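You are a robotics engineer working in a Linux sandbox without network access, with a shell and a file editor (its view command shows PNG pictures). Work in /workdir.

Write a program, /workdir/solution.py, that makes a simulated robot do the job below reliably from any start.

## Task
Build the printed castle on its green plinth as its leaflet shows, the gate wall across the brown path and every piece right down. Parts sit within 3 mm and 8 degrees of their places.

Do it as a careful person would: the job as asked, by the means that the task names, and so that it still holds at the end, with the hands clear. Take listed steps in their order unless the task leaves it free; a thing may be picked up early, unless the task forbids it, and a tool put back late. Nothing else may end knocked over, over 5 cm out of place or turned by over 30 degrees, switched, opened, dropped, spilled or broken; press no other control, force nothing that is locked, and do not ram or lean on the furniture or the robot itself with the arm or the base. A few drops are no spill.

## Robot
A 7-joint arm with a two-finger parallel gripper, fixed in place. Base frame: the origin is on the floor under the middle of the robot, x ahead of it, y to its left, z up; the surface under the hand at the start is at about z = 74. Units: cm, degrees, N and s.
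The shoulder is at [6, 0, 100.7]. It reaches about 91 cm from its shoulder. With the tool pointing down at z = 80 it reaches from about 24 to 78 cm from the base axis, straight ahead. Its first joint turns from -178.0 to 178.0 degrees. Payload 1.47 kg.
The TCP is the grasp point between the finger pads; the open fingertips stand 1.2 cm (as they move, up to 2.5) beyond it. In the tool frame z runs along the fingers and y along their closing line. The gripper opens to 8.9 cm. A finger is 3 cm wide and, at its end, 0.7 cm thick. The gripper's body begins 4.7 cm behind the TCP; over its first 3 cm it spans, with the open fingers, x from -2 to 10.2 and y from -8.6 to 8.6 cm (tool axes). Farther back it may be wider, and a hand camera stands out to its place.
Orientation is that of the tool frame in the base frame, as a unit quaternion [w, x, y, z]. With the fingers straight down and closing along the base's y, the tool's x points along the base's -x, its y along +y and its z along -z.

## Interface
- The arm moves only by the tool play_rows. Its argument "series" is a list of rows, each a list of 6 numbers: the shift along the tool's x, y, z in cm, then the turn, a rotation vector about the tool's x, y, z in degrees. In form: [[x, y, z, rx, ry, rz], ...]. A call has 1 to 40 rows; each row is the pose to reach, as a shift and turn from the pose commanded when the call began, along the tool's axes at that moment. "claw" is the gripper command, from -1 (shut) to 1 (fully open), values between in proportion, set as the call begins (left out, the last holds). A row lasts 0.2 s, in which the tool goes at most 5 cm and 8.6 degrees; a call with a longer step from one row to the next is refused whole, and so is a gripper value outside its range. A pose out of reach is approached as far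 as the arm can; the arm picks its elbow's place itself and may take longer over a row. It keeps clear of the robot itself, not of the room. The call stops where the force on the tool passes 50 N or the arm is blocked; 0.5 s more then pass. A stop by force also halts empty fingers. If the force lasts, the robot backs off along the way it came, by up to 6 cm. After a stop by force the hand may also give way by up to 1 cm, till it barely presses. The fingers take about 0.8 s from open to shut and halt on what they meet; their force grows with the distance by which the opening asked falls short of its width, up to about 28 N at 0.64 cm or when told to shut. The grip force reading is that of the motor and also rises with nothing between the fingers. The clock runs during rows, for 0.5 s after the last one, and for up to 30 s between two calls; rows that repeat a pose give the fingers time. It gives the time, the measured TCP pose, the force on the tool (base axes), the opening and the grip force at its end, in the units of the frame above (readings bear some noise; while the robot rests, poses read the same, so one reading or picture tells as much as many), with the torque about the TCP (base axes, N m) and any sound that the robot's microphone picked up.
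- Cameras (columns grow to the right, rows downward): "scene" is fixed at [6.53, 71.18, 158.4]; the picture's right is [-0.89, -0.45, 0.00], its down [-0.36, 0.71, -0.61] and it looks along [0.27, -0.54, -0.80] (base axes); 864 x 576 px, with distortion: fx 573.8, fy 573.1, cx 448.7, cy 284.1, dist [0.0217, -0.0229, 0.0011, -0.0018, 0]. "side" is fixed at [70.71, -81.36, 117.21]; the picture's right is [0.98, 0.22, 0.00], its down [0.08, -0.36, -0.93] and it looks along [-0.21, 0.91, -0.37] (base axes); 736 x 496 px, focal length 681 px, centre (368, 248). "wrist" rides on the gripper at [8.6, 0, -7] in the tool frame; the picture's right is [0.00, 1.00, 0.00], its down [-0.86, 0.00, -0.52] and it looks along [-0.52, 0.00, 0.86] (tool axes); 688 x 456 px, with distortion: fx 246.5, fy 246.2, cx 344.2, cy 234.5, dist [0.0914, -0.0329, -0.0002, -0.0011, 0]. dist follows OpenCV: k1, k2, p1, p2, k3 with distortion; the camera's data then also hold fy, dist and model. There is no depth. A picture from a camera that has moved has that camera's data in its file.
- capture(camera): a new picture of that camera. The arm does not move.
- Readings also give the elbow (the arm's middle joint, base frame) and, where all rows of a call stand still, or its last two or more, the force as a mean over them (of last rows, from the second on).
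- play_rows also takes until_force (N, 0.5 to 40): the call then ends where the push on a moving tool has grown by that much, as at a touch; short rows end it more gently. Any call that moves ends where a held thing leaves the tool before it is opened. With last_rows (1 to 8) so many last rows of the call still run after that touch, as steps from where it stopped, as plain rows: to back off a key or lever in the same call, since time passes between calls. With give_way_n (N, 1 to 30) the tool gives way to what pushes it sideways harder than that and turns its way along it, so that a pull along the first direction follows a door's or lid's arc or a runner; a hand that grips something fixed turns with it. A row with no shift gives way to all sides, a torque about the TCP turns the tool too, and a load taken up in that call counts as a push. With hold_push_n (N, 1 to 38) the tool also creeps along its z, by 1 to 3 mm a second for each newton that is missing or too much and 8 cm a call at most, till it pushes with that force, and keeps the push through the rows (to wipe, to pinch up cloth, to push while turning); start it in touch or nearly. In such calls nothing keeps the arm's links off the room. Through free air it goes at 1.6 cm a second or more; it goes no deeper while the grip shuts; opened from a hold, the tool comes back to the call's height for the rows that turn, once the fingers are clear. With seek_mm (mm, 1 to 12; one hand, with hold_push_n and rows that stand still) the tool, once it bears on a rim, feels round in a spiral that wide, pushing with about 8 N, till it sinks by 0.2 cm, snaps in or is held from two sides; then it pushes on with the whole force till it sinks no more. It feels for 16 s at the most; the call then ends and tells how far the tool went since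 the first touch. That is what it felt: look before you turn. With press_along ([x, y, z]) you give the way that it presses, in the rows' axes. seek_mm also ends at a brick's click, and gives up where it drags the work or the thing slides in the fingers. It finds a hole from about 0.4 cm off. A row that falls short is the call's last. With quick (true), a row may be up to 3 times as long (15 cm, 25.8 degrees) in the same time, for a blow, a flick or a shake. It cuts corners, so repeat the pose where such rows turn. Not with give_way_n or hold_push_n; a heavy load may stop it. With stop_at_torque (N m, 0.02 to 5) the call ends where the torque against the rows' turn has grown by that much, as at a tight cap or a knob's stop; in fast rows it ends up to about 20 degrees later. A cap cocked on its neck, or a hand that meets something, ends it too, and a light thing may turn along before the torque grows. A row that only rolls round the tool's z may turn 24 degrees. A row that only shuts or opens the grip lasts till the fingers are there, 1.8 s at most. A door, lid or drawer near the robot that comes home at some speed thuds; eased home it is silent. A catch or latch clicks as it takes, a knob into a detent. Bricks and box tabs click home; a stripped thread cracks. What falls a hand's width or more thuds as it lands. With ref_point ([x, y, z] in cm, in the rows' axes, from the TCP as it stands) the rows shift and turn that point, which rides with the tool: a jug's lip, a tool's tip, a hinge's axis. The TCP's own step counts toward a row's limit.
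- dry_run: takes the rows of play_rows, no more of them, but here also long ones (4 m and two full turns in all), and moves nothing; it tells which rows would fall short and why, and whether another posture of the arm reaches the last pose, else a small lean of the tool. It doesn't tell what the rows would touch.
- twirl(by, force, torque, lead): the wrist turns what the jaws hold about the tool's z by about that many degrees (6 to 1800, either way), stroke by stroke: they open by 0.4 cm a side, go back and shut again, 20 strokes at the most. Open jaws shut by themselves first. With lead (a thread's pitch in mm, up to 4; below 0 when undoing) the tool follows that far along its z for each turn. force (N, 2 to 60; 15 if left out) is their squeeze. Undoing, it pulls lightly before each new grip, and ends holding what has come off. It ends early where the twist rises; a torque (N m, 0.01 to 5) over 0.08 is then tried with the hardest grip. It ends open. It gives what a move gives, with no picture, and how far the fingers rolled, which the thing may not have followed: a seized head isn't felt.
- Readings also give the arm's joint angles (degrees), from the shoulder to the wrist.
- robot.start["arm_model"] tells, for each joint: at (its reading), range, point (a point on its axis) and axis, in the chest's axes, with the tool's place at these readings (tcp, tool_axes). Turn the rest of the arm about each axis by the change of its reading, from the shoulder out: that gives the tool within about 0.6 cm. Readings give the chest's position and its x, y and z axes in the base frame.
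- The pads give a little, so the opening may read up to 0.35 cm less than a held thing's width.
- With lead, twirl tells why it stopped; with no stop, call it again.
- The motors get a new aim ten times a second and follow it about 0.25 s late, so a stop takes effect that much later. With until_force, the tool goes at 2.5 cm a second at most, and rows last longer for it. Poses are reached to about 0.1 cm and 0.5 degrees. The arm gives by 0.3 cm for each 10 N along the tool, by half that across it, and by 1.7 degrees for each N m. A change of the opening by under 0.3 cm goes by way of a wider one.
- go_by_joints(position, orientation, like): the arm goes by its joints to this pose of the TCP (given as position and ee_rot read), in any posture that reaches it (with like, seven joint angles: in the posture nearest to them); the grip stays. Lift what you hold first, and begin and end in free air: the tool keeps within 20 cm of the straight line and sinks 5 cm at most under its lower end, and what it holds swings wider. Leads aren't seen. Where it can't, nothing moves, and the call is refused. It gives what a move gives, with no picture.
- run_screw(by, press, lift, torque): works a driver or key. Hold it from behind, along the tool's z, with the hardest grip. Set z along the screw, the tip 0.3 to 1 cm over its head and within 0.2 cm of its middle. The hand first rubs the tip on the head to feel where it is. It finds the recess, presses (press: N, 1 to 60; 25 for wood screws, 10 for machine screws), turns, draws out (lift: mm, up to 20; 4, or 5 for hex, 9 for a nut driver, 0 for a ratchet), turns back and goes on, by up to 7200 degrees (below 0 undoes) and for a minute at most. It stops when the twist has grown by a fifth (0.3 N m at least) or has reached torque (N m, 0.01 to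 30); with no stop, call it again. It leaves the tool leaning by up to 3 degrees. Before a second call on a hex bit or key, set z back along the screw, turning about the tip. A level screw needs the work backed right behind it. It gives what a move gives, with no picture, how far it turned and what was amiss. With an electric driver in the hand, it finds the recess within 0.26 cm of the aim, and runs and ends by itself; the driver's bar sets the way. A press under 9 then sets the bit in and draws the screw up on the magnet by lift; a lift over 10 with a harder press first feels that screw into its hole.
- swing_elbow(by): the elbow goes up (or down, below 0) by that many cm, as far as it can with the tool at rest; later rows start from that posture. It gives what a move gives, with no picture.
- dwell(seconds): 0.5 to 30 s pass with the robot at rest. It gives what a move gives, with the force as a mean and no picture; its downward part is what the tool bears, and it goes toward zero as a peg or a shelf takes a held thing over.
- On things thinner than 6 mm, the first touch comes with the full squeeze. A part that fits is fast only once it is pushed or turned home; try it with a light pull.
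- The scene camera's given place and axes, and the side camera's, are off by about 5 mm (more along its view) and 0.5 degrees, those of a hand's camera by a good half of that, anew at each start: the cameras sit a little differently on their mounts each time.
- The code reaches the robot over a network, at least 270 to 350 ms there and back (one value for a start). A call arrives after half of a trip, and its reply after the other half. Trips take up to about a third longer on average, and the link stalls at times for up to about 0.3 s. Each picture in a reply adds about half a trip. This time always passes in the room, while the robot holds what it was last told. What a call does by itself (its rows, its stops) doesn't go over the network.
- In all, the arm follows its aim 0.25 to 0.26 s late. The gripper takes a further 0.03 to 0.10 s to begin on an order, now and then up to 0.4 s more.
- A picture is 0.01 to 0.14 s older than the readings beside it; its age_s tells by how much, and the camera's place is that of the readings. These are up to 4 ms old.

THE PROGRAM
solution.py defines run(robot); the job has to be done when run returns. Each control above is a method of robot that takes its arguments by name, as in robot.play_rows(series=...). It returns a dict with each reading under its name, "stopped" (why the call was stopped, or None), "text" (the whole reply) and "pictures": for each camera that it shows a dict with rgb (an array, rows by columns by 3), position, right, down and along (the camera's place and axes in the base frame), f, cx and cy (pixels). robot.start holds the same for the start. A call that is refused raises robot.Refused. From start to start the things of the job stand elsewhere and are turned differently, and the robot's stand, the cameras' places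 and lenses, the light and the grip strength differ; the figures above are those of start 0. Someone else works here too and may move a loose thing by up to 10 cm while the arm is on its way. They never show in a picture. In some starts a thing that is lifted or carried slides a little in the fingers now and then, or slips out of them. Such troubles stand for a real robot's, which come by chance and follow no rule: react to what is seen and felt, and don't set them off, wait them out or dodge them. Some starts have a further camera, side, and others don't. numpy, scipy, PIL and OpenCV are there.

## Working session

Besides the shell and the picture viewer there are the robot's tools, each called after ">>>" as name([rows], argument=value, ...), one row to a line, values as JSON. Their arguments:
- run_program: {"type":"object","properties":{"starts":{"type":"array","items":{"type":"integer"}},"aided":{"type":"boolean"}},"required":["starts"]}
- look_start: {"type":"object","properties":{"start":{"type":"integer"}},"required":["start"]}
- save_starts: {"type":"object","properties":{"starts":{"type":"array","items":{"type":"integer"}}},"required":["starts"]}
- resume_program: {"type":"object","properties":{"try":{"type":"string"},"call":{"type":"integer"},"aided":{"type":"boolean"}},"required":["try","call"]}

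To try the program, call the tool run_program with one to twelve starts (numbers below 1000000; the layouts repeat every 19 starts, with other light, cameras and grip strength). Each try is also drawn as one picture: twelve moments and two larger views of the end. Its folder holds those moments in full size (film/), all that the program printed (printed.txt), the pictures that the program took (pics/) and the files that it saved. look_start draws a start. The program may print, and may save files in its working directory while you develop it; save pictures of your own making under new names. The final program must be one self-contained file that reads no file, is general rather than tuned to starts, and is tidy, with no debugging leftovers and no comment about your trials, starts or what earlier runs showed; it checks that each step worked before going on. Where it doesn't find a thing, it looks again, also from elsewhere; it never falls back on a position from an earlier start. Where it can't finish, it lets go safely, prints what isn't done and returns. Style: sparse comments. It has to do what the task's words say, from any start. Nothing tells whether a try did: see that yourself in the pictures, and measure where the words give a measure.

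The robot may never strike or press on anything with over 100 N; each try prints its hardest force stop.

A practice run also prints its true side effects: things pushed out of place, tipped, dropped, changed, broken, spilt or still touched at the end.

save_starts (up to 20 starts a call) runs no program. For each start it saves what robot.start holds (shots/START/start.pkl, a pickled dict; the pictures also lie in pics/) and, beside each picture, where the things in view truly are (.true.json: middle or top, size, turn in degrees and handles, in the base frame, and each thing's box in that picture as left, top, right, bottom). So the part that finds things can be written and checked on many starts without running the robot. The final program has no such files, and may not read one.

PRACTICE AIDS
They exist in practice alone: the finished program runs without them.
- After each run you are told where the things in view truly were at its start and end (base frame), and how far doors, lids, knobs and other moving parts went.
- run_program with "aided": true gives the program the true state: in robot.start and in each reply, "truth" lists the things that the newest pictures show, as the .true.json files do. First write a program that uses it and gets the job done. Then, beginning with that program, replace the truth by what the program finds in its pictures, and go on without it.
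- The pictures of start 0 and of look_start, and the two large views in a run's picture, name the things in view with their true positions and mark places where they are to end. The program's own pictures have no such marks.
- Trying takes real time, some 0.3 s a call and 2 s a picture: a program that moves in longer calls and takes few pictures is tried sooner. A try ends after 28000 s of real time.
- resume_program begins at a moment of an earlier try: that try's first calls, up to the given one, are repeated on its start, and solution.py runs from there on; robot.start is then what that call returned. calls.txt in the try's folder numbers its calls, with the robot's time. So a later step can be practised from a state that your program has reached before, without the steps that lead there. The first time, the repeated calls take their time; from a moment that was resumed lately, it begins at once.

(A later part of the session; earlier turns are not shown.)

View /workdir/v/m1.png

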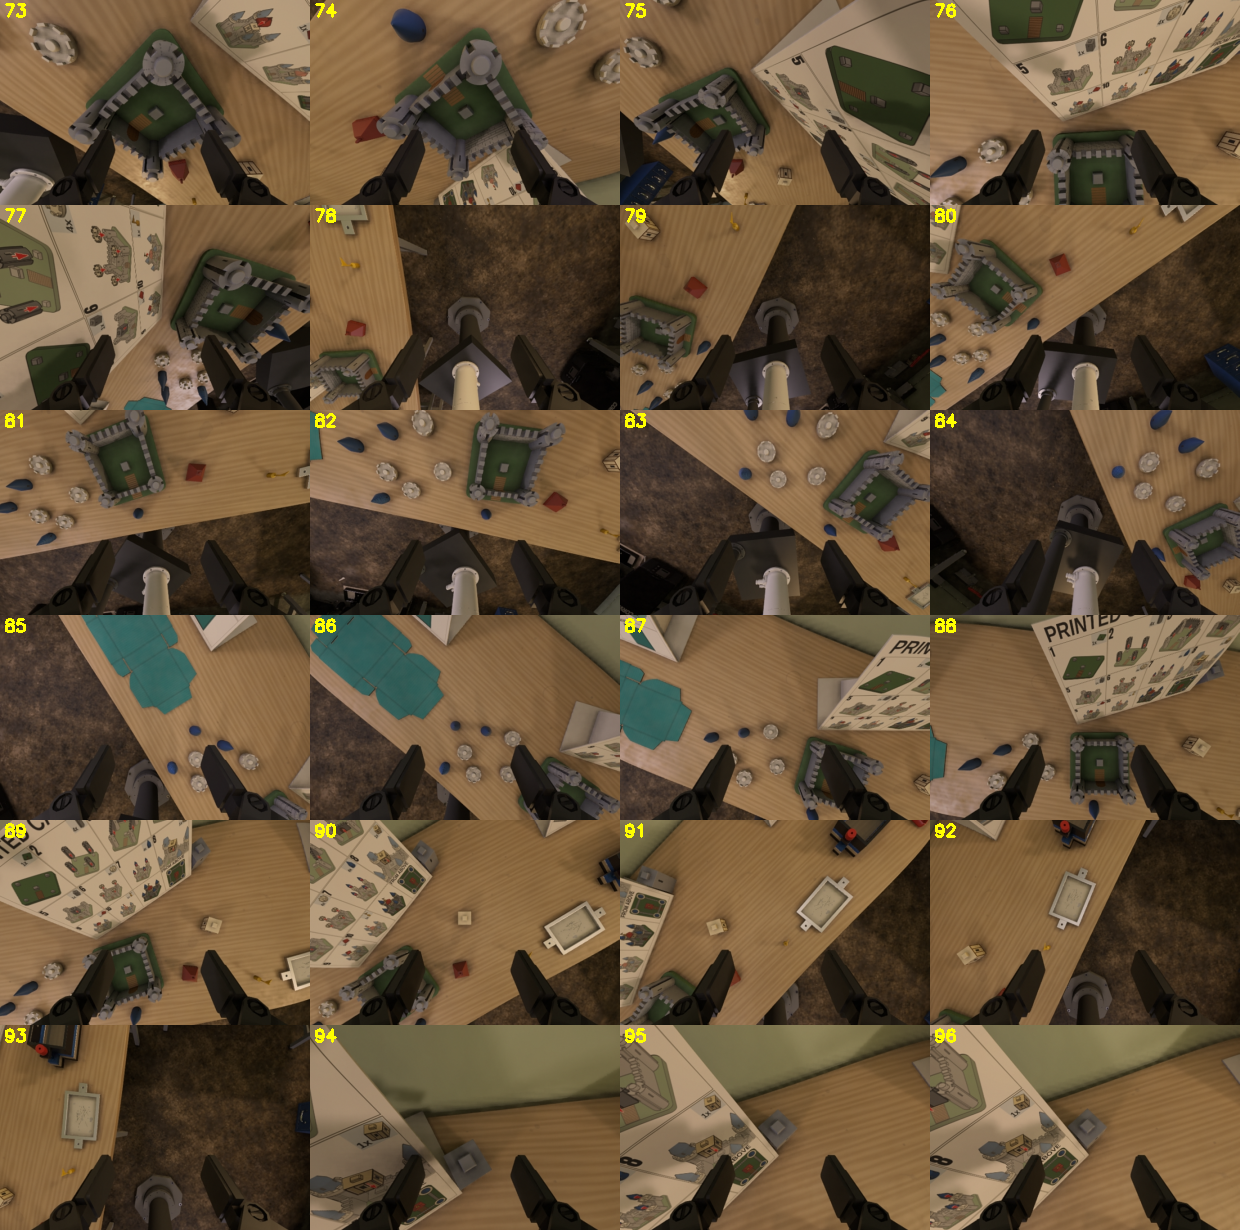

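View /workdir/runs/045_start616/film.png

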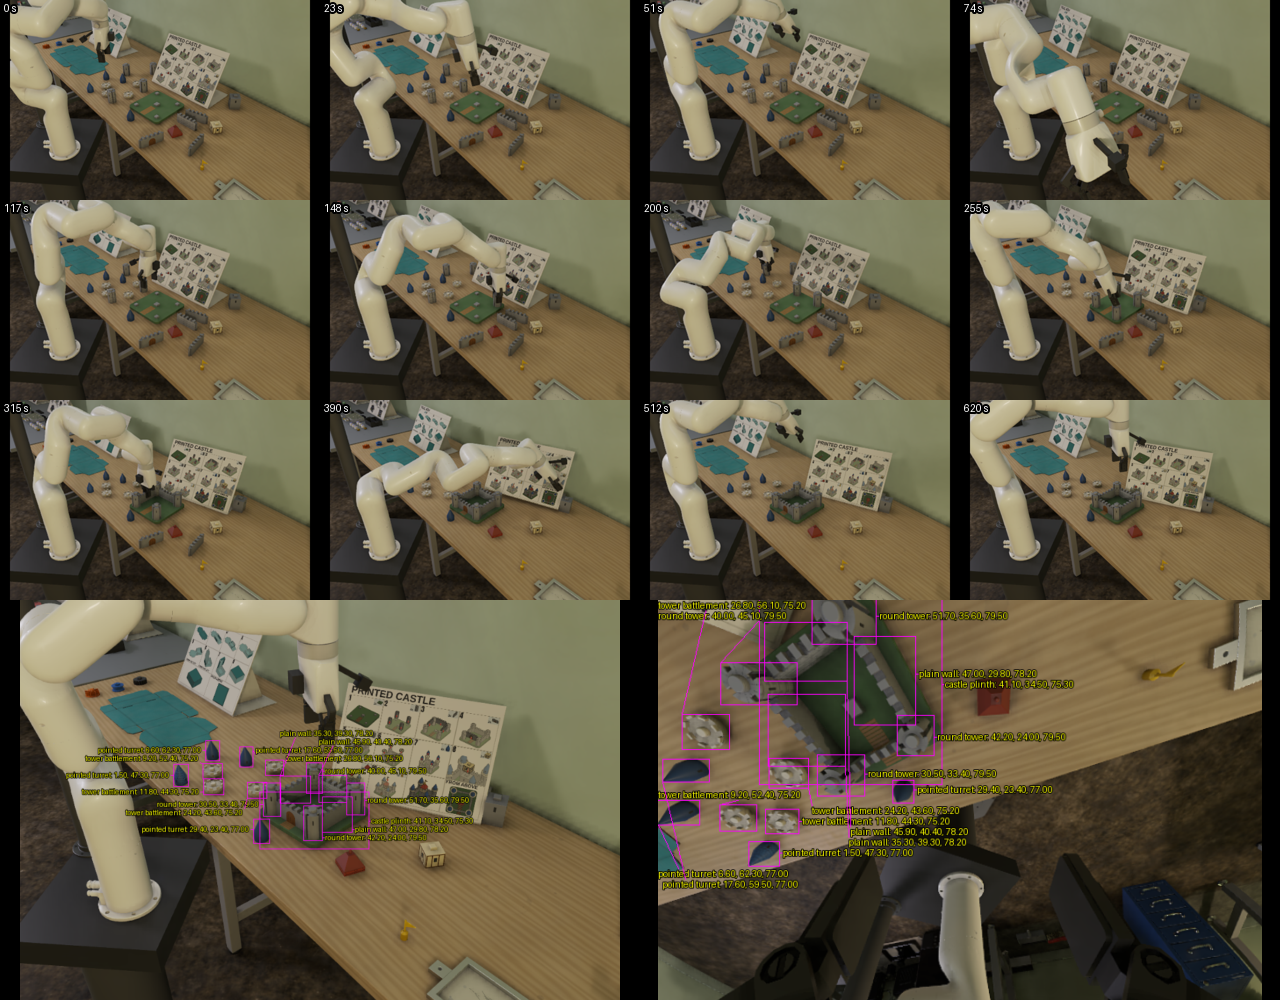

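```bash
cd /workdir && md5sum solution.py dev/final_solution.py && cat /tmp/e.py | head -50 && python3 /tmp/e.py m1 045:61{0,1,2,3,4,5,7,8,9} 045:620 045:621; ls
```

```text
90ec7e88566603a58c4b8760e8c1722b  solution.py
90ec7e88566603a58c4b8760e8c1722b  dev/final_solution.py
import sys
exec(open('/workdir/dev/lib.py').read())
name=sys.argv[1]; ims=[]
for rs in sys.argv[2:]:
    run,s=rs.split(':'); s=int(s)
    fs = wrist(f'{run}_start{s}')
    row=[cv2.resize(cv2.imread(f)[20:340,184:504],(224,224),interpolation=cv2.INTER_AREA) for f in (fs[-3],fs[-1])]
    pl = [p for p in truth(s) if p.kind is PLINTH][0]
    gate = pl.pose([0,-7.5,3.2]); n = pl.pose.R[:,1]; best=[]
    for f in fs[int(len(fs)*.56):int(len(fs)*.76)]:
        d = json.load(open(f[:-4]+'.json')); c=np.array(d['position']); to=c-gate; dist=np.linalg.norm(to)
        q=np.array([d['right'],d['down'],d['along']])@(-to)
        if q[2]<=0: continue
        u=d['f']*q[0]/q[2]+d['cx']; w=d['f']*q[1]/q[2]+d['cy']
        if 60<u<630 and 40<w<270: best.append((-abs(to@n)/dist/dist,f,u,w))
    best.sort(); _,f,u,w=best[min(1,len(best)-1)]
    im=cv2.resize(cv2.copyMakeBorder(cv2.imread(f),70,70,70,70,0)[int(w):int(w)+140,int(u):int(u)+140],(224,224),interpolation=cv2.INTER_CUBIC)
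    row.append((255*(im/255.)**.7).astype(np.uint8))
    cv2.putText(row[0],str(s),(4,16),0,.55,(0,255,255),2); ims+=row
montage(ims,6,name)
__pycache__
dev
pics
runs
shots
solution.py
start0
v
```

View /workdir/v/m1.png

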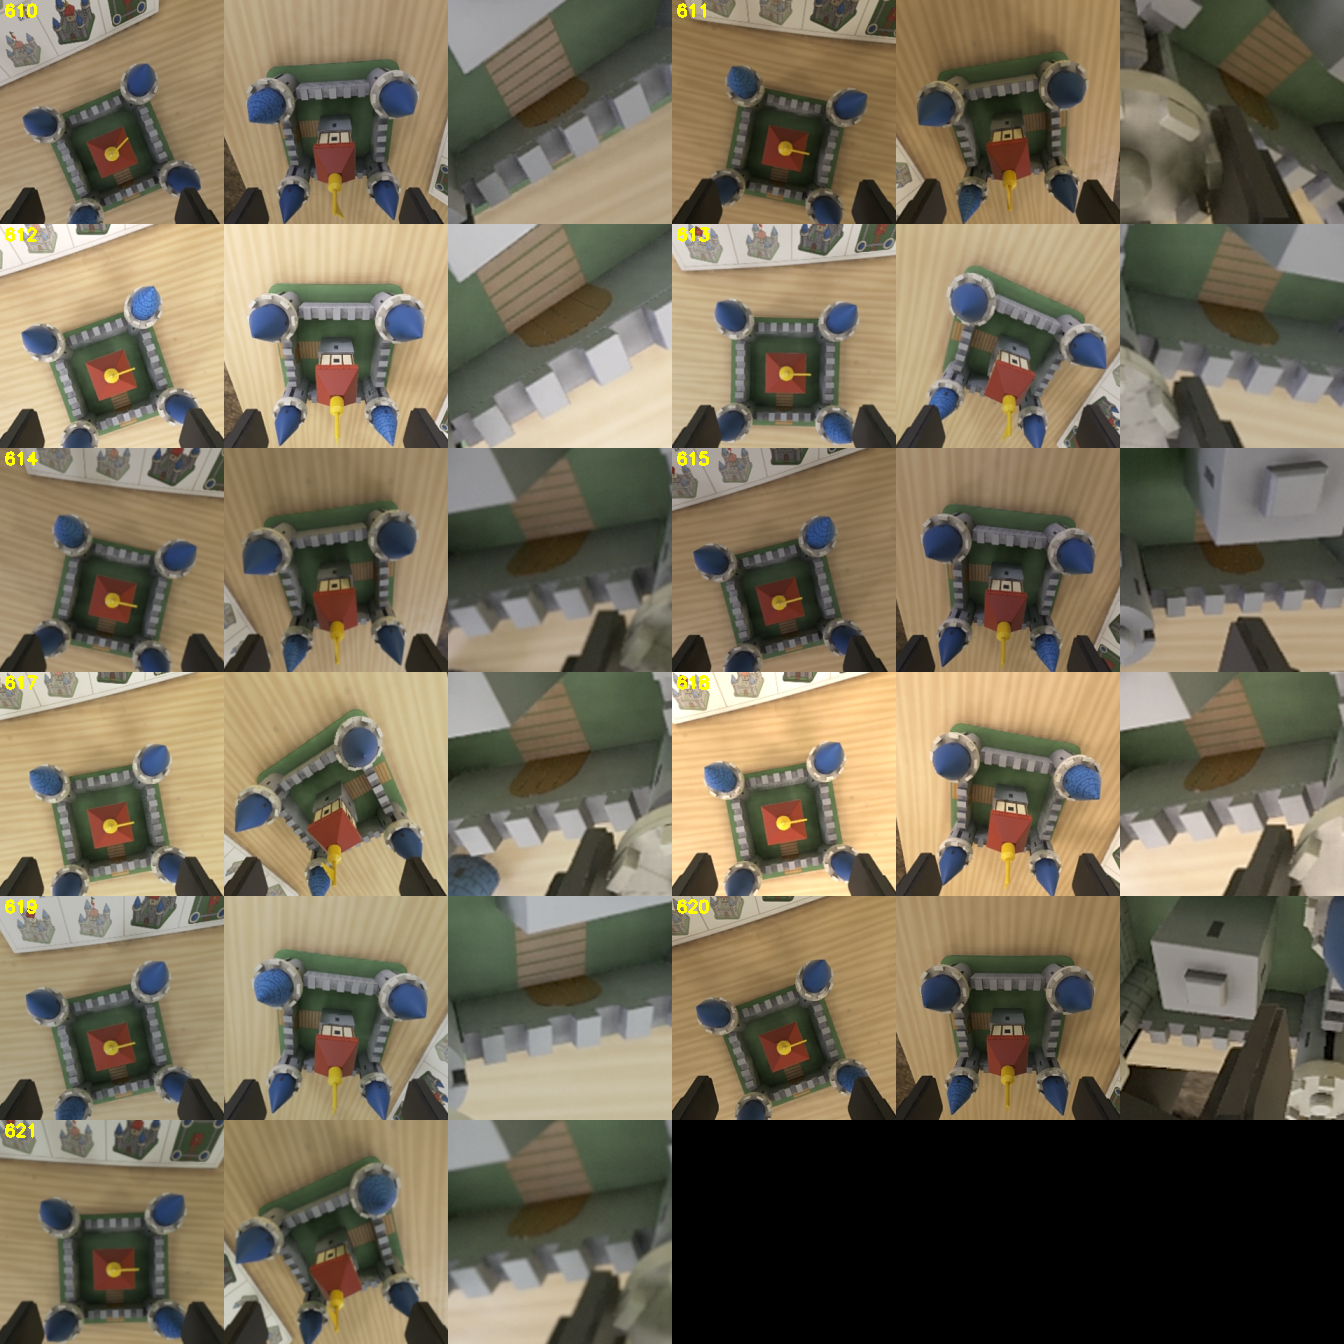

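```bash
cd /workdir && ls runs | tail -15; ls runs/045_start616; cat runs/045_start616/printed.txt; cat runs/045_start616/calls.txt | tail -120
```

```text
044_start608
044_start609
045_start610
045_start611
045_start612
045_start613
045_start614
045_start615
045_start616
045_start617
045_start618
045_start619
045_start620
045_start621
x_start517
calls.txt
film
film.png
pics
printed.txt
solution.py
Setback: the keep wasn't where it had been.
Setback: the fingers didn't get round the keep.
Setback: the fingers didn't get round the keep.
Setback: the fingers didn't get round the keep.
Setback: the fingers didn't get round the keep.
Setback: the fingers didn't get round the keep.
Not in place: keep, battlement, battlement, battlement, battlement, turret, turret, turret, turret, storey, roof, flag.
208 410.8 s play_rows
209 411.1 s capture
210 412.8 s play_rows
211 415.3 s play_rows
212 415.8 s capture
213 417.4 s play_rows
214 421.0 s play_rows
215 421.5 s capture
216 436.7 s play_rows
217 439.7 s play_rows
218 440.0 s capture
219 441.8 s play_rows
220 444.7 s play_rows
221 445.1 s capture
222 446.9 s play_rows
223 449.9 s play_rows
224 450.3 s capture
225 460.5 s play_rows
226 467.0 s play_rows
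227 468.8 s swing_elbow
228 469.2 s capture
229 471.7 s play_rows
230 473.5 s play_rows
231 473.9 s capture
232 475.6 s play_rows
233 477.4 s play_rows
234 477.8 s capture
235 479.6 s play_rows
236 482.2 s play_rows
237 482.6 s capture
238 484.3 s play_rows
239 486.2 s play_rows
240 486.6 s capture
241 488.3 s play_rows
242 489.9 s play_rows
243 491.5 s swing_elbow
244 491.9 s capture
245 493.7 s play_rows
246 495.4 s play_rows
247 495.8 s capture
248 498.3 s play_rows
249 500.1 s play_rows
250 501.3 s swing_elbow
251 501.7 s capture
252 504.2 s play_rows
253 505.9 s play_rows
254 506.3 s capture
255 508.0 s play_rows
256 509.7 s play_rows
257 510.0 s capture
258 511.8 s play_rows
259 513.5 s play_rows
260 513.9 s capture
261 515.6 s play_rows
262 517.4 s play_rows
263 517.8 s capture
264 520.2 s play_rows
265 522.1 s play_rows
266 522.6 s capture
267 524.5 s play_rows
268 526.2 s play_rows
269 526.6 s capture
270 528.3 s play_rows
271 529.9 s play_rows
272 530.4 s capture
273 532.2 s play_rows
274 534.0 s play_rows
275 535.1 s swing_elbow
276 535.6 s capture
277 540.7 s play_rows
278 546.9 s play_rows
279 549.0 s play_rows
280 549.5 s capture
281 551.6 s play_rows
282 553.1 s play_rows
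283 555.0 s play_rows
284 555.4 s capture
285 557.1 s play_rows
286 557.5 s capture
287 560.9 s play_rows
288 562.2 s play_rows
289 563.6 s swing_elbow
290 564.0 s capture
291 565.5 s play_rows
292 566.9 s play_rows
293 568.5 s play_rows
294 570.4 s play_rows
295 570.8 s capture
296 572.5 s play_rows
297 572.8 s capture
298 576.5 s play_rows
299 577.9 s play_rows
300 578.2 s capture
301 579.7 s play_rows
302 581.3 s play_rows
303 582.8 s play_rows
304 584.5 s play_rows
305 584.9 s capture
306 586.5 s play_rows
307 586.9 s capture
308 590.8 s play_rows
309 592.1 s play_rows
310 592.5 s capture
311 596.4 s play_rows
312 597.9 s play_rows
313 599.8 s play_rows
314 600.2 s capture
315 601.9 s play_rows
316 602.3 s capture
317 606.2 s play_rows
318 607.5 s play_rows
319 607.9 s capture
320 609.5 s play_rows
321 611.0 s play_rows
322 612.7 s play_rows
323 613.1 s capture
324 614.7 s play_rows
325 615.1 s capture
326 616.9 s play_rows
327 620.0 s play_rows
```

```bash
cd /workdir && ls dev dev/src && wc -l dev/src/* && cat dev/mk.sh && grep -n "get round" -r dev/src
```

```text
dev:
base0.py
cal.pkl
dims.py
drop.py
e1.py
e2.py
e3.py
e4.py
e5.py
ed.py
ends.py
ends2.py
final.py
final_solution.py
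final_v18.py
found0.pkl
found1.pkl
found2.pkl
found3.pkl
found4.pkl
found5.pkl
found6.pkl
found7.pkl
found8.pkl
found9.pkl
geo.py
lib.py
mc.py
mcdraw.py
mk.sh
src
src_v11
src_v14
src_v15
src_v16
src_v17
src_v18
src_v18b
src_v19
sum.sh
tr.sh
trace.py
view.py
x0.py
x1.py
x2.py
x3.py
xs.py

dev/src:
a_head.py
b_parts.py
c_vision.py
d_search.py
d_tumbled.py
e_arm.py
f_plan.py
g_scene.py
h_build.py
   114 dev/src/a_head.py
   222 dev/src/b_parts.py
   286 dev/src/c_vision.py
   273 dev/src/d_search.py
   131 dev/src/d_tumbled.py
   142 dev/src/e_arm.py
   338 dev/src/f_plan.py
   332 dev/src/g_scene.py
   333 dev/src/h_build.py
  2171 total
#!/bin/bash
cd /workdir
cat dev/src/[a-y]_*.py dev/trace.py $1 > solution.py
python3 -m py_compile solution.py && wc -l solution.py
dev/src/h_build.py:53:            raise Trouble(f"the fingers didn't get round the {name}")
```

```bash
cd /workdir && sed -n 1,420p solution.py
```

```text
"""Builds the printed castle on its plinth, step by step as its leaflet shows.

The hand camera finds the parts by colour and shape and measures them by fitting
their edges. Units are cm, degrees and N.
"""
import collections
import contextlib
import functools
import heapq
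import itertools
from dataclasses import dataclass

import cv2
import numpy as np
from scipy import ndimage
from scipy.spatial import ConvexHull, cKDTree
from scipy.spatial.transform import Rotation

TABLE_Z = 74.0
FULL_OPENING = 8.87
UP = np.array([0.0, 0.0, 1.0])


# ---------------------------------------------------------------- geometry

def rot(vector):
    """Rotation matrix of a rotation vector in degrees."""
    return cv2.Rodrigues(np.radians(np.asarray(vector, float)))[0]


def rotvec(R):
    return Rotation.from_matrix(R).as_rotvec(degrees=True)


def angle_of(R):
    return float(np.linalg.norm(rotvec(R)))


def rot_z(angle):
    return rot([0, 0, angle])


def unit(v):
    return v / np.maximum(np.linalg.norm(v, axis=-1, keepdims=True), 1e-12)


def swing(a, b):
    """The least rotation that takes the direction a to b."""
    axis = np.cross(a, b) + [1e-9, 0, 0]
    return rot(unit(axis) * np.degrees(np.arctan2(np.linalg.norm(axis), a @ b)))


def wrap(angle, period=360.0):
    return (angle + period / 2) % period - period / 2


def heading(v):
    return float(np.degrees(np.arctan2(v[1], v[0])))


def along(angle, length=1.0):
    return rot_z(angle)[:, 0] * length


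class Pose:
    def __init__(self, R=None, t=(0, 0, 0)):
        self.R = np.eye(3) if R is None else R
        self.t = np.array(t, float)

    def __mul__(self, other):
        R = self.R @ other.R
        return Pose(1.5 * R - 0.5 * R @ R.T @ R, self.R @ other.t + self.t)  # kept orthonormal

    def __call__(self, points):
        return np.asarray(points, float) @ self.R.T + self.t

    def local(self, points):
        return (np.asarray(points, float) - self.t) @ self.R

    def inv(self):
        return Pose(self.R.T, -self.t @ self.R)

    def shifted(self, d):
        return Pose(self.R, self.t + d)

    def raised(self, dz):
        return self.shifted(UP * dz)

    def at_height(self, z):
        return self.raised(z - self.t[2])

    @property
    def yaw(self):
        return heading(self.R[:, 0] if abs(self.R[2, 0]) < 0.8 else np.cross(self.R[:, 1], UP))

    @property
    def tilt(self):
        return float(np.degrees(np.arccos(np.clip(self.R[2, 2], -1, 1))))


def flat(x, y, z, yaw=0.0):
    return Pose(rot_z(yaw), [x, y, z])


def tool_axes(yaw, pitch=0.0):
    """Fingers down, the camera's side towards yaw; a positive pitch raises the camera."""
    return rot_z(yaw) @ np.diag([1.0, -1.0, -1.0]) @ rot([0, pitch, 0])


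def tool_angles(R):
    yaw = heading(R[:, 1]) + 90
    return yaw, float(np.degrees(np.arctan2(R[:, 2] @ along(yaw), -R[2, 2])))


# ---------------------------------------------------------------- shapes

def circle(r, n=24):
    return arc(r, 0, 360 - 360 / n, n)


def arc(r, first, last, n):
    a = np.radians(np.linspace(first, last, n))
    return r * np.c_[np.cos(a), np.sin(a)]


def rect(a, b=None, x=0.0, y=0.0):
    b = a if b is None else b
    return np.array([[a, -b], [a, b], [-a, b], [-a, -b]]) + [x, y]


def turned(outline, angle):
    return outline @ rot_z(angle)[:2, :2].T


def fourfold(quarter):
    return np.vstack([turned(quarter, 90 * k) for k in range(4)])


def loft(*levels):
    return [np.c_[outline, np.full(len(outline), z)] for outline, z in levels]


def prism(outline, bottom, top):
    return loft((outline, bottom), (outline, top))


def peg(profile, r, z, height=0.8, at=(0, 0)):
    return loft((profile(r) + at, z), (profile(r) + at, z + height - 0.15),
                (profile(r - 0.15) + at, z + height))


def socket(outline):
    return prism(outline, 0, 0.01)


class Shape:
    """A solid made of lofts, each a stack of outlines."""

    def __init__(self, lofts):
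        edges, faces = [], []
        for rings in lofts:
            normals = []
            for a, b in zip(rings, rings[1:]):
                a2, b2 = np.roll(a, -1, 0), np.roll(b, -1, 0)
                normals.append(unit(np.cross(b2 - a, b - a2)))
                faces += [np.stack([a, a2, b2], 1), np.stack([a, b2, b], 1)]
                edges.append(np.stack([a, b, np.roll(normals[-1], 1, 0), normals[-1]], 1))
            axis = np.tile(unit(rings[-1].mean(0) - rings[0].mean(0)), (len(rings[0]), 1))
            for ring, below, above in zip(rings, [-axis] + normals, normals + [axis]):
                edges.append(np.stack([ring, np.roll(ring, -1, 0), below, above], 1))
            for ring in (rings[0], rings[-1]):
                middle = np.tile(ring.mean(0), (len(ring), 1))
                faces.append(np.stack([ring, np.roll(ring, -1, 0), middle], 1))
        self.edges, self.faces = np.vstack(edges), np.vstack(faces)
        long = np.linalg.norm(self.edges[:, 0] - self.edges[:, 1], axis=1) > 1.5
        self.sharp = (self.edges[:, 2] * self.edges[:, 3]).sum(1) < np.where(long, 0.86, 0.75)
        self.corners = np.vstack([ring for rings in lofts for ring in rings])
        self.splits = np.cumsum([sum(map(len, rings)) for rings in lofts])[:-1]
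        self.middle = (self.corners.min(0) + self.corners.max(0)) / 2
        self.radius = np.linalg.norm(self.corners - self.middle, axis=1).max()
        self.height = self.corners[:, 2].max()

    def skin(self):
        """Points all over the surface."""
        spacing = max(0.5, self.radius / 20)
        points = []
        for face in self.faces:
            n = int(np.linalg.norm(face - np.roll(face, 1, 0), axis=1).max() / spacing) + 1
            shares = [(i, j, n - i - j) for i in range(n + 1) for j in range(n + 1 - i)]
            points.append(np.array(shares) @ face / n)
        points = np.vstack([self.corners] + points)
        return points[np.unique(np.round(points / spacing), axis=0, return_index=True)[1]]

    def hides(self, eye, points):
        rays = points - eye
        length = np.linalg.norm(rays, axis=1)
        near = np.linalg.norm(np.cross(self.middle - eye, rays), axis=1) < self.radius * length
        if near.any():
            a, b, c = np.moveaxis(self.faces - eye, 1, 0)
            sides = np.cross(a, b), np.cross(b, c), np.cross(c, a)
            volume = (sides[0] * c).sum(1)
            u, v, w = (rays[near] @ (side.T * np.sign(volume)) for side in sides)
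            before = (u + v + w) * (1 - 0.06 / length[near, None]) > np.abs(volume)
            near[near] = ((u >= 0) & (v >= 0) & (w >= 0) & before).any(1)
        return near


@dataclass(eq=False)
class Kind:
    name: str
    colours: tuple
    period: float           # the turn after which it looks the same
    shape: Shape
    width: float = 0.0      # between the fingers
    tips: float = 0.0       # height of the fingertips over its foot
    grip_period: float = 0  # the turn between two ways to grip it; 0 if it is round
    depth: float = 0.8      # how far it goes onto its seat
    face: tuple = ()        # where the pads can bear: half the width, lowest and highest level
    lean: float = 0.0       # the lean from which it safely drops back on its foot

    def resembles(self, other):
        return bool(set(self.colours) & set(other.colours))


CORNERS = [(7.5, 7.5), (-7.5, 7.5), (-7.5, -7.5), (7.5, -7.5)]
TOWER_OUTLINE = fourfold(np.vstack([[[1.55, -0.34], [1.55, 0.34]], arc(2.2, 8.9, 81.1, 6)]))

PLINTH = Kind(
    "plinth", ("green",), 90,
    Shape([prism(fourfold(arc(2, 0, 90, 7) + 8.6), 0, 1.6), peg(rect, 1.2, 1.6, 1.0)]
          + [peg(rect, 0.9, 1.6, 1.0, at) for at in CORNERS]))
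TOWER = Kind(
    "tower", ("grey", "white"), 90,
    Shape([prism(TOWER_OUTLINE, 0, 7), peg(circle, 1.0, 7), socket(rect(1.0))]),
    width=4.4, tips=3.2, depth=1.0, face=(0, 0, 7), lean=14)
WALL = Kind(
    "wall", ("grey", "white", "brown"), 180,
    Shape([prism(rect(5.24, 0.7), 0, 4.4)]
          + [prism(rect(0.31, 0.28, x), 0, 4.4) for x in (-5.55, 5.55)]
          + [prism(rect(0.5, 0.7, x), 4.4, 5.2) for x in (-4, -2, 0, 2, 4)]),
    width=1.4, tips=2.0, grip_period=180, depth=7.0, face=(5.2, 0, 4.4))
KEEP = Kind(
    "keep", ("grey", "white"), 90,
    Shape([prism(rect(2.6), 0, 6.6), peg(rect, 1.0, 6.6), socket(rect(1.3))]),
    width=5.2, tips=3.5, grip_period=90, depth=1.0, face=(2.6, 0, 6.6), lean=20)
BATTLEMENT = Kind(
    "battlement", ("white", "cream"), 45,
    Shape([loft((circle(2.2), 0), (circle(2.7), 0.65), (circle(2.7), 1.5)),
           peg(circle, 0.8, 1.5), socket(circle(1.1))]
          + [prism(turned(rect(0.19, 0.49, 2.46), 45 * k), 1.5, 2.2) for k in range(8)]),
    width=5.4, tips=0.35, face=(0, 0.65, 1.5), lean=76)
TURRET = Kind(
    "turret", ("blue",), 90,
    Shape([loft((circle(1.8), 0), (circle(1.8), 2.4), (circle(0.12), 6)), socket(circle(0.9))]),
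    width=3.6, tips=1.05, face=(0, 0, 2.4), lean=24)
STOREY = Kind(
    "storey", ("cream", "white", "timber"), 90,
    Shape([prism(rect(2.3), 0, 3.8), peg(rect, 0.8, 3.8), socket(rect(1.1))]),
    width=4.6, tips=0.8, grip_period=90, face=(2.3, 0, 3.8), lean=32)
ROOF = Kind(
    "roof", ("red",), 90,
    Shape([loft((rect(2.6), 0), (rect(2.6), 1.1), (rect(0.8), 4)),
           peg(circle, 0.35, 4, 0.85), socket(rect(0.9))]),
    width=5.2, tips=0.2, grip_period=90, depth=0.85, face=(2.6, 0, 1.1), lean=45)
FLAG = Kind(
    "flag", ("yellow",), 360,
    Shape([prism(circle(0.75), 0, 1.6), prism(circle(0.2, 12), 1.6, 4.9),
           [np.array([[0.2, y, 3.35], [0.2, y, 4.65], [2.2, y, 4.0]]) for y in (-0.07, 0.07)]]),
    width=1.5, tips=0.3, grip_period=180, depth=0.85, face=(0, 0, 1.6), lean=10)
SHEET = fourfold(np.c_[np.ones(6), np.arange(-1, 1, 1 / 3)]) * [21, 15] + [0, 15]
LEAFLET = Kind("leaflet", ("white", "grey", "cream"), 360, Shape(
    [[Pose(rot([60, 0, 0]), [0, 0, 0.6])(ring) for ring in prism(SHEET, -0.1, 0)]]))
LEAFLET_FOOT = Kind("leaflet", LEAFLET.colours, 180, Shape([prism(rect(21, 2.5), 0, 1)]))


@dataclass(eq=False)
class Part:
    kind: Kind
    pose: Pose
    door: float = 0.0  # evidence that a wall is the gate wall

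    @property
    def middle(self):
        return self.pose(self.kind.shape.middle)

    @property
    def skin(self):
        return self.pose(self.kind.shape.skin)

    @property
    def levels(self):
        """The heights of its lowest and highest point."""
        heights = self.pose(self.kind.shape.corners)[:, 2]
        return heights.min(), heights.max()

    @property
    def standing(self):
        return self.pose.tilt < 1 and abs(self.pose.t[2] - TABLE_Z) < 0.1

    def turned(self, R):
        """Its pose after a turn about its middle."""
        return Pose(R @ self.pose.R, self.middle + R @ (self.pose.t - self.middle))

    def hides(self, eye, points):
        return self.kind.shape.hides(self.pose.local(eye), self.pose.local(points))


def finger_reach(opening):
    """How far the fingertips stand beyond the TCP."""
    return np.sqrt(5.5 ** 2 - (opening / 2 - 0.89) ** 2) - 3.0


def hand_boxes(opening, inner=None):
    """The hand as boxes (low and high corner, tool frame); inner extends the fingers inwards."""
    y, z = opening / 2, finger_reach(opening)
    y0, z0 = (y, z) if inner is None else (inner / 2, finger_reach(inner))
    finger = np.array([[[-1.5, y0, z - 1.25], [1.5, y + 0.7, z0]],
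                       [[-1.5, y0, z - 4.0], [1.5, y + 1.35, z0 - 1.25]],
                       [[-1.6, y + 0.2, z - 5.4], [1.6, y + 2.0, z - 3.9]],
                       [[-1.6, y, z - 7.0], [1.6, y + 3.3, z - 4.9]],
                       [[-1.9, y, z - 10.0], [1.9, min(y + 5, 8.6), z - 6.3]]])
    body = [[[-2.2, -5.2, -8], [2.2, 5.2, -4.7]], [[-3.8, -5.2, -16], [3.8, 5.2, -7]],
            [[-6.2, -3, -12], [-3, 3, -8]], [[7.2, -1.6, -10], [10.8, 1.6, -6.3]],
            [[3, -1.6, -14], [9.5, 1.6, -9]], [[-5, -5, -30], [5, 5, -16]]]
    return np.concatenate([finger, np.sort(finger * [1, -1, 1], axis=1), body])


def fingers(opening, tool):
    """What the hand camera sees of the hand, a little enlarged."""
    lofts = []
    for low, high in hand_boxes(opening)[:11] + [[-0.1] * 3, [0.1] * 3]:
        lofts.append(prism(rect(*(high - low)[:2] / 2, *(high + low)[:2] / 2), low[2], high[2]))
    return Part(Kind("hand", (), 360, Shape(lofts)), tool)


# ---------------------------------------------------------------- pictures

HAND_CAMERA = Pose(np.array([[0, 1, 0], [-0.856, 0, -0.517], [-0.517, 0, 0.856]]).T, [8.6, 0, -7])
BODY_ROWS = 44  # the gripper's body fills the picture's last rows

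TONE_AXES = np.float32([[1 / 3, 1 / 3, 1 / 3], [1.5, -1.5, 0], [0.5, 0.5, -1]])
TINT_AXES = np.float32([[-0.45, 0.89, 0], [-0.44, -1.34, 1], [0.89, 0.45, 0]])
# Name, share, mean tint and its spread.
COLOURS = [
    ("wood", 5, (0, 0, 0.02), (0.025, 0.015, 0.08)),
    ("wood", 2, (-0.04, 0.01, -0.25), (0.04, 0.02, 0.2)),
    ("wood", 1, (0, 0.02, -1.3), (0.08, 0.05, 0.35)),
    ("grey", 0.2, (0.13, 0, -0.88), (0.1, 0.035, 0.3)),
    ("grey", 0.4, (0.14, -0.01, -0.46), (0.056, 0.027, 0.18)),
    ("grey", 0.8, (0.3, 0.02, -0.2), (0.055, 0.025, 0.18)),
    ("white", 0.7, (0.24, 0, 0.2), (0.04, 0.02, 0.12)),
    ("white", 0.15, (0.1, -0.01, -0.15), (0.06, 0.022, 0.18)),
    ("cream", 0.2, (0.15, -0.03, 0.22), (0.04, 0.02, 0.14)),
    ("blue", 0.3, (0.63, -0.06, -0.84), (0.14, 0.06, 0.24)),
    ("red", 0.2, (-0.2, 0.5, -0.95), (0.13, 0.09, 0.22)),
    ("yellow", 0.1, (-0.75, -0.32, -0.13), (0.24, 0.1, 0.22)),
    ("green", 1, (0.09, -0.37, -0.12), (0.04, 0.045, 0.14)),
    ("brown", 0.1, (-0.22, 0.16, -0.8), (0.1, 0.05, 0.25)),
]


def sharpened(rgb):
    """A picture with the blur of a soft lens undone, as measured on its strongest edges."""
    image = np.float32(rgb)
    slopes = []
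    for sigma in (0.5, 2):
        smooth = cv2.GaussianBlur(image[..., 1], (0, 0), sigma)
        slope = np.hypot(cv2.Sobel(smooth, -1, 1, 0), cv2.Sobel(smooth, -1, 0, 1))
        slopes.append(cv2.dilate(slope, np.ones((3, 3)))[::3, ::3] + 1e-3)
    fine, coarse = slopes
    ratio = np.median((fine / coarse)[coarse >= np.percentile(coarse, 97)])
    blur = (2 ** 2 - 0.5 ** 2) / max(ratio ** 2 - 1, 1)  # a variance, in pixels squared
    amount = np.clip(1.1 * (blur - 1), 0, 1.5)
    return np.uint8(np.clip(image + amount * (image - cv2.GaussianBlur(image, (0, 0), 1.2)) + 0.5, 0, 255))


class View:
    """A picture of the hand camera, with the camera's pose."""

    def __init__(self, picture, opening, mount):
        u, _, vt = np.linalg.svd(np.c_[picture["right"], picture["down"], picture["along"]])
        self.reading = Pose(u @ vt, picture["position"])
        self.camera = self.reading * mount
        self.tool = self.reading * HAND_CAMERA.inv()
        self.hand = fingers(opening, self.tool)
        self.focal = np.array([picture["f"], picture.get("fy", picture["f"])])
        self.centre = np.array([picture["cx"], picture["cy"]])
        self.dist = np.array(picture.get("dist", [0] * 5), float)
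        self.rgb = sharpened(picture["rgb"])
        self.size = np.array(self.rgb.shape[1::-1])

    @property
    @functools.lru_cache(6)
    def tones(self):
        return cv2.transform(np.float32(self.rgb), TONE_AXES)

    @property
    def tint(self):
        """Coolness, redness and log brightness of each pixel, less those of the bench near it."""
        tone = np.log(cv2.GaussianBlur(np.float32(self.rgb), (0, 0), 0.7) + 4) @ TINT_AXES
        small = tone[::8, ::8]
        warm = small[(abs(small[..., 0] + 0.4) < 0.25) & (abs(small[..., 1]) < 0.15)]
        warm = warm if len(warm) > 50 else small.reshape(-1, 3)
        bench = np.median(warm[warm[:, 2] > np.percentile(warm[:, 2], 90) - 0.45], axis=0)
        local = bench
        for _ in range(3):
            wood = np.float32((abs(small - local) < (0.08, 0.05, 0.3)).all(2))[..., None]
            sums = cv2.GaussianBlur(np.dstack([wood * small, wood]), (0, 0), 7)
            local = (sums[..., :3] + 0.02 * bench) / (sums[..., 3:] + 0.02)
        return tone - cv2.resize(local, tone.shape[1::-1])

    def colours(self):
        """For each colour, how likely each pixel has it."""
        tint = np.moveaxis(self.tint, 2, 0).copy()
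        maps = {}
        for name, share, mean, spread in COLOURS:
            gap = sum(((t - m) / s) ** 2 for t, m, s in zip(tint, mean, spread))
            maps[name] = maps.get(name, 0) + share / float(np.prod(spread)) * (1 + gap / 9) ** -6
```

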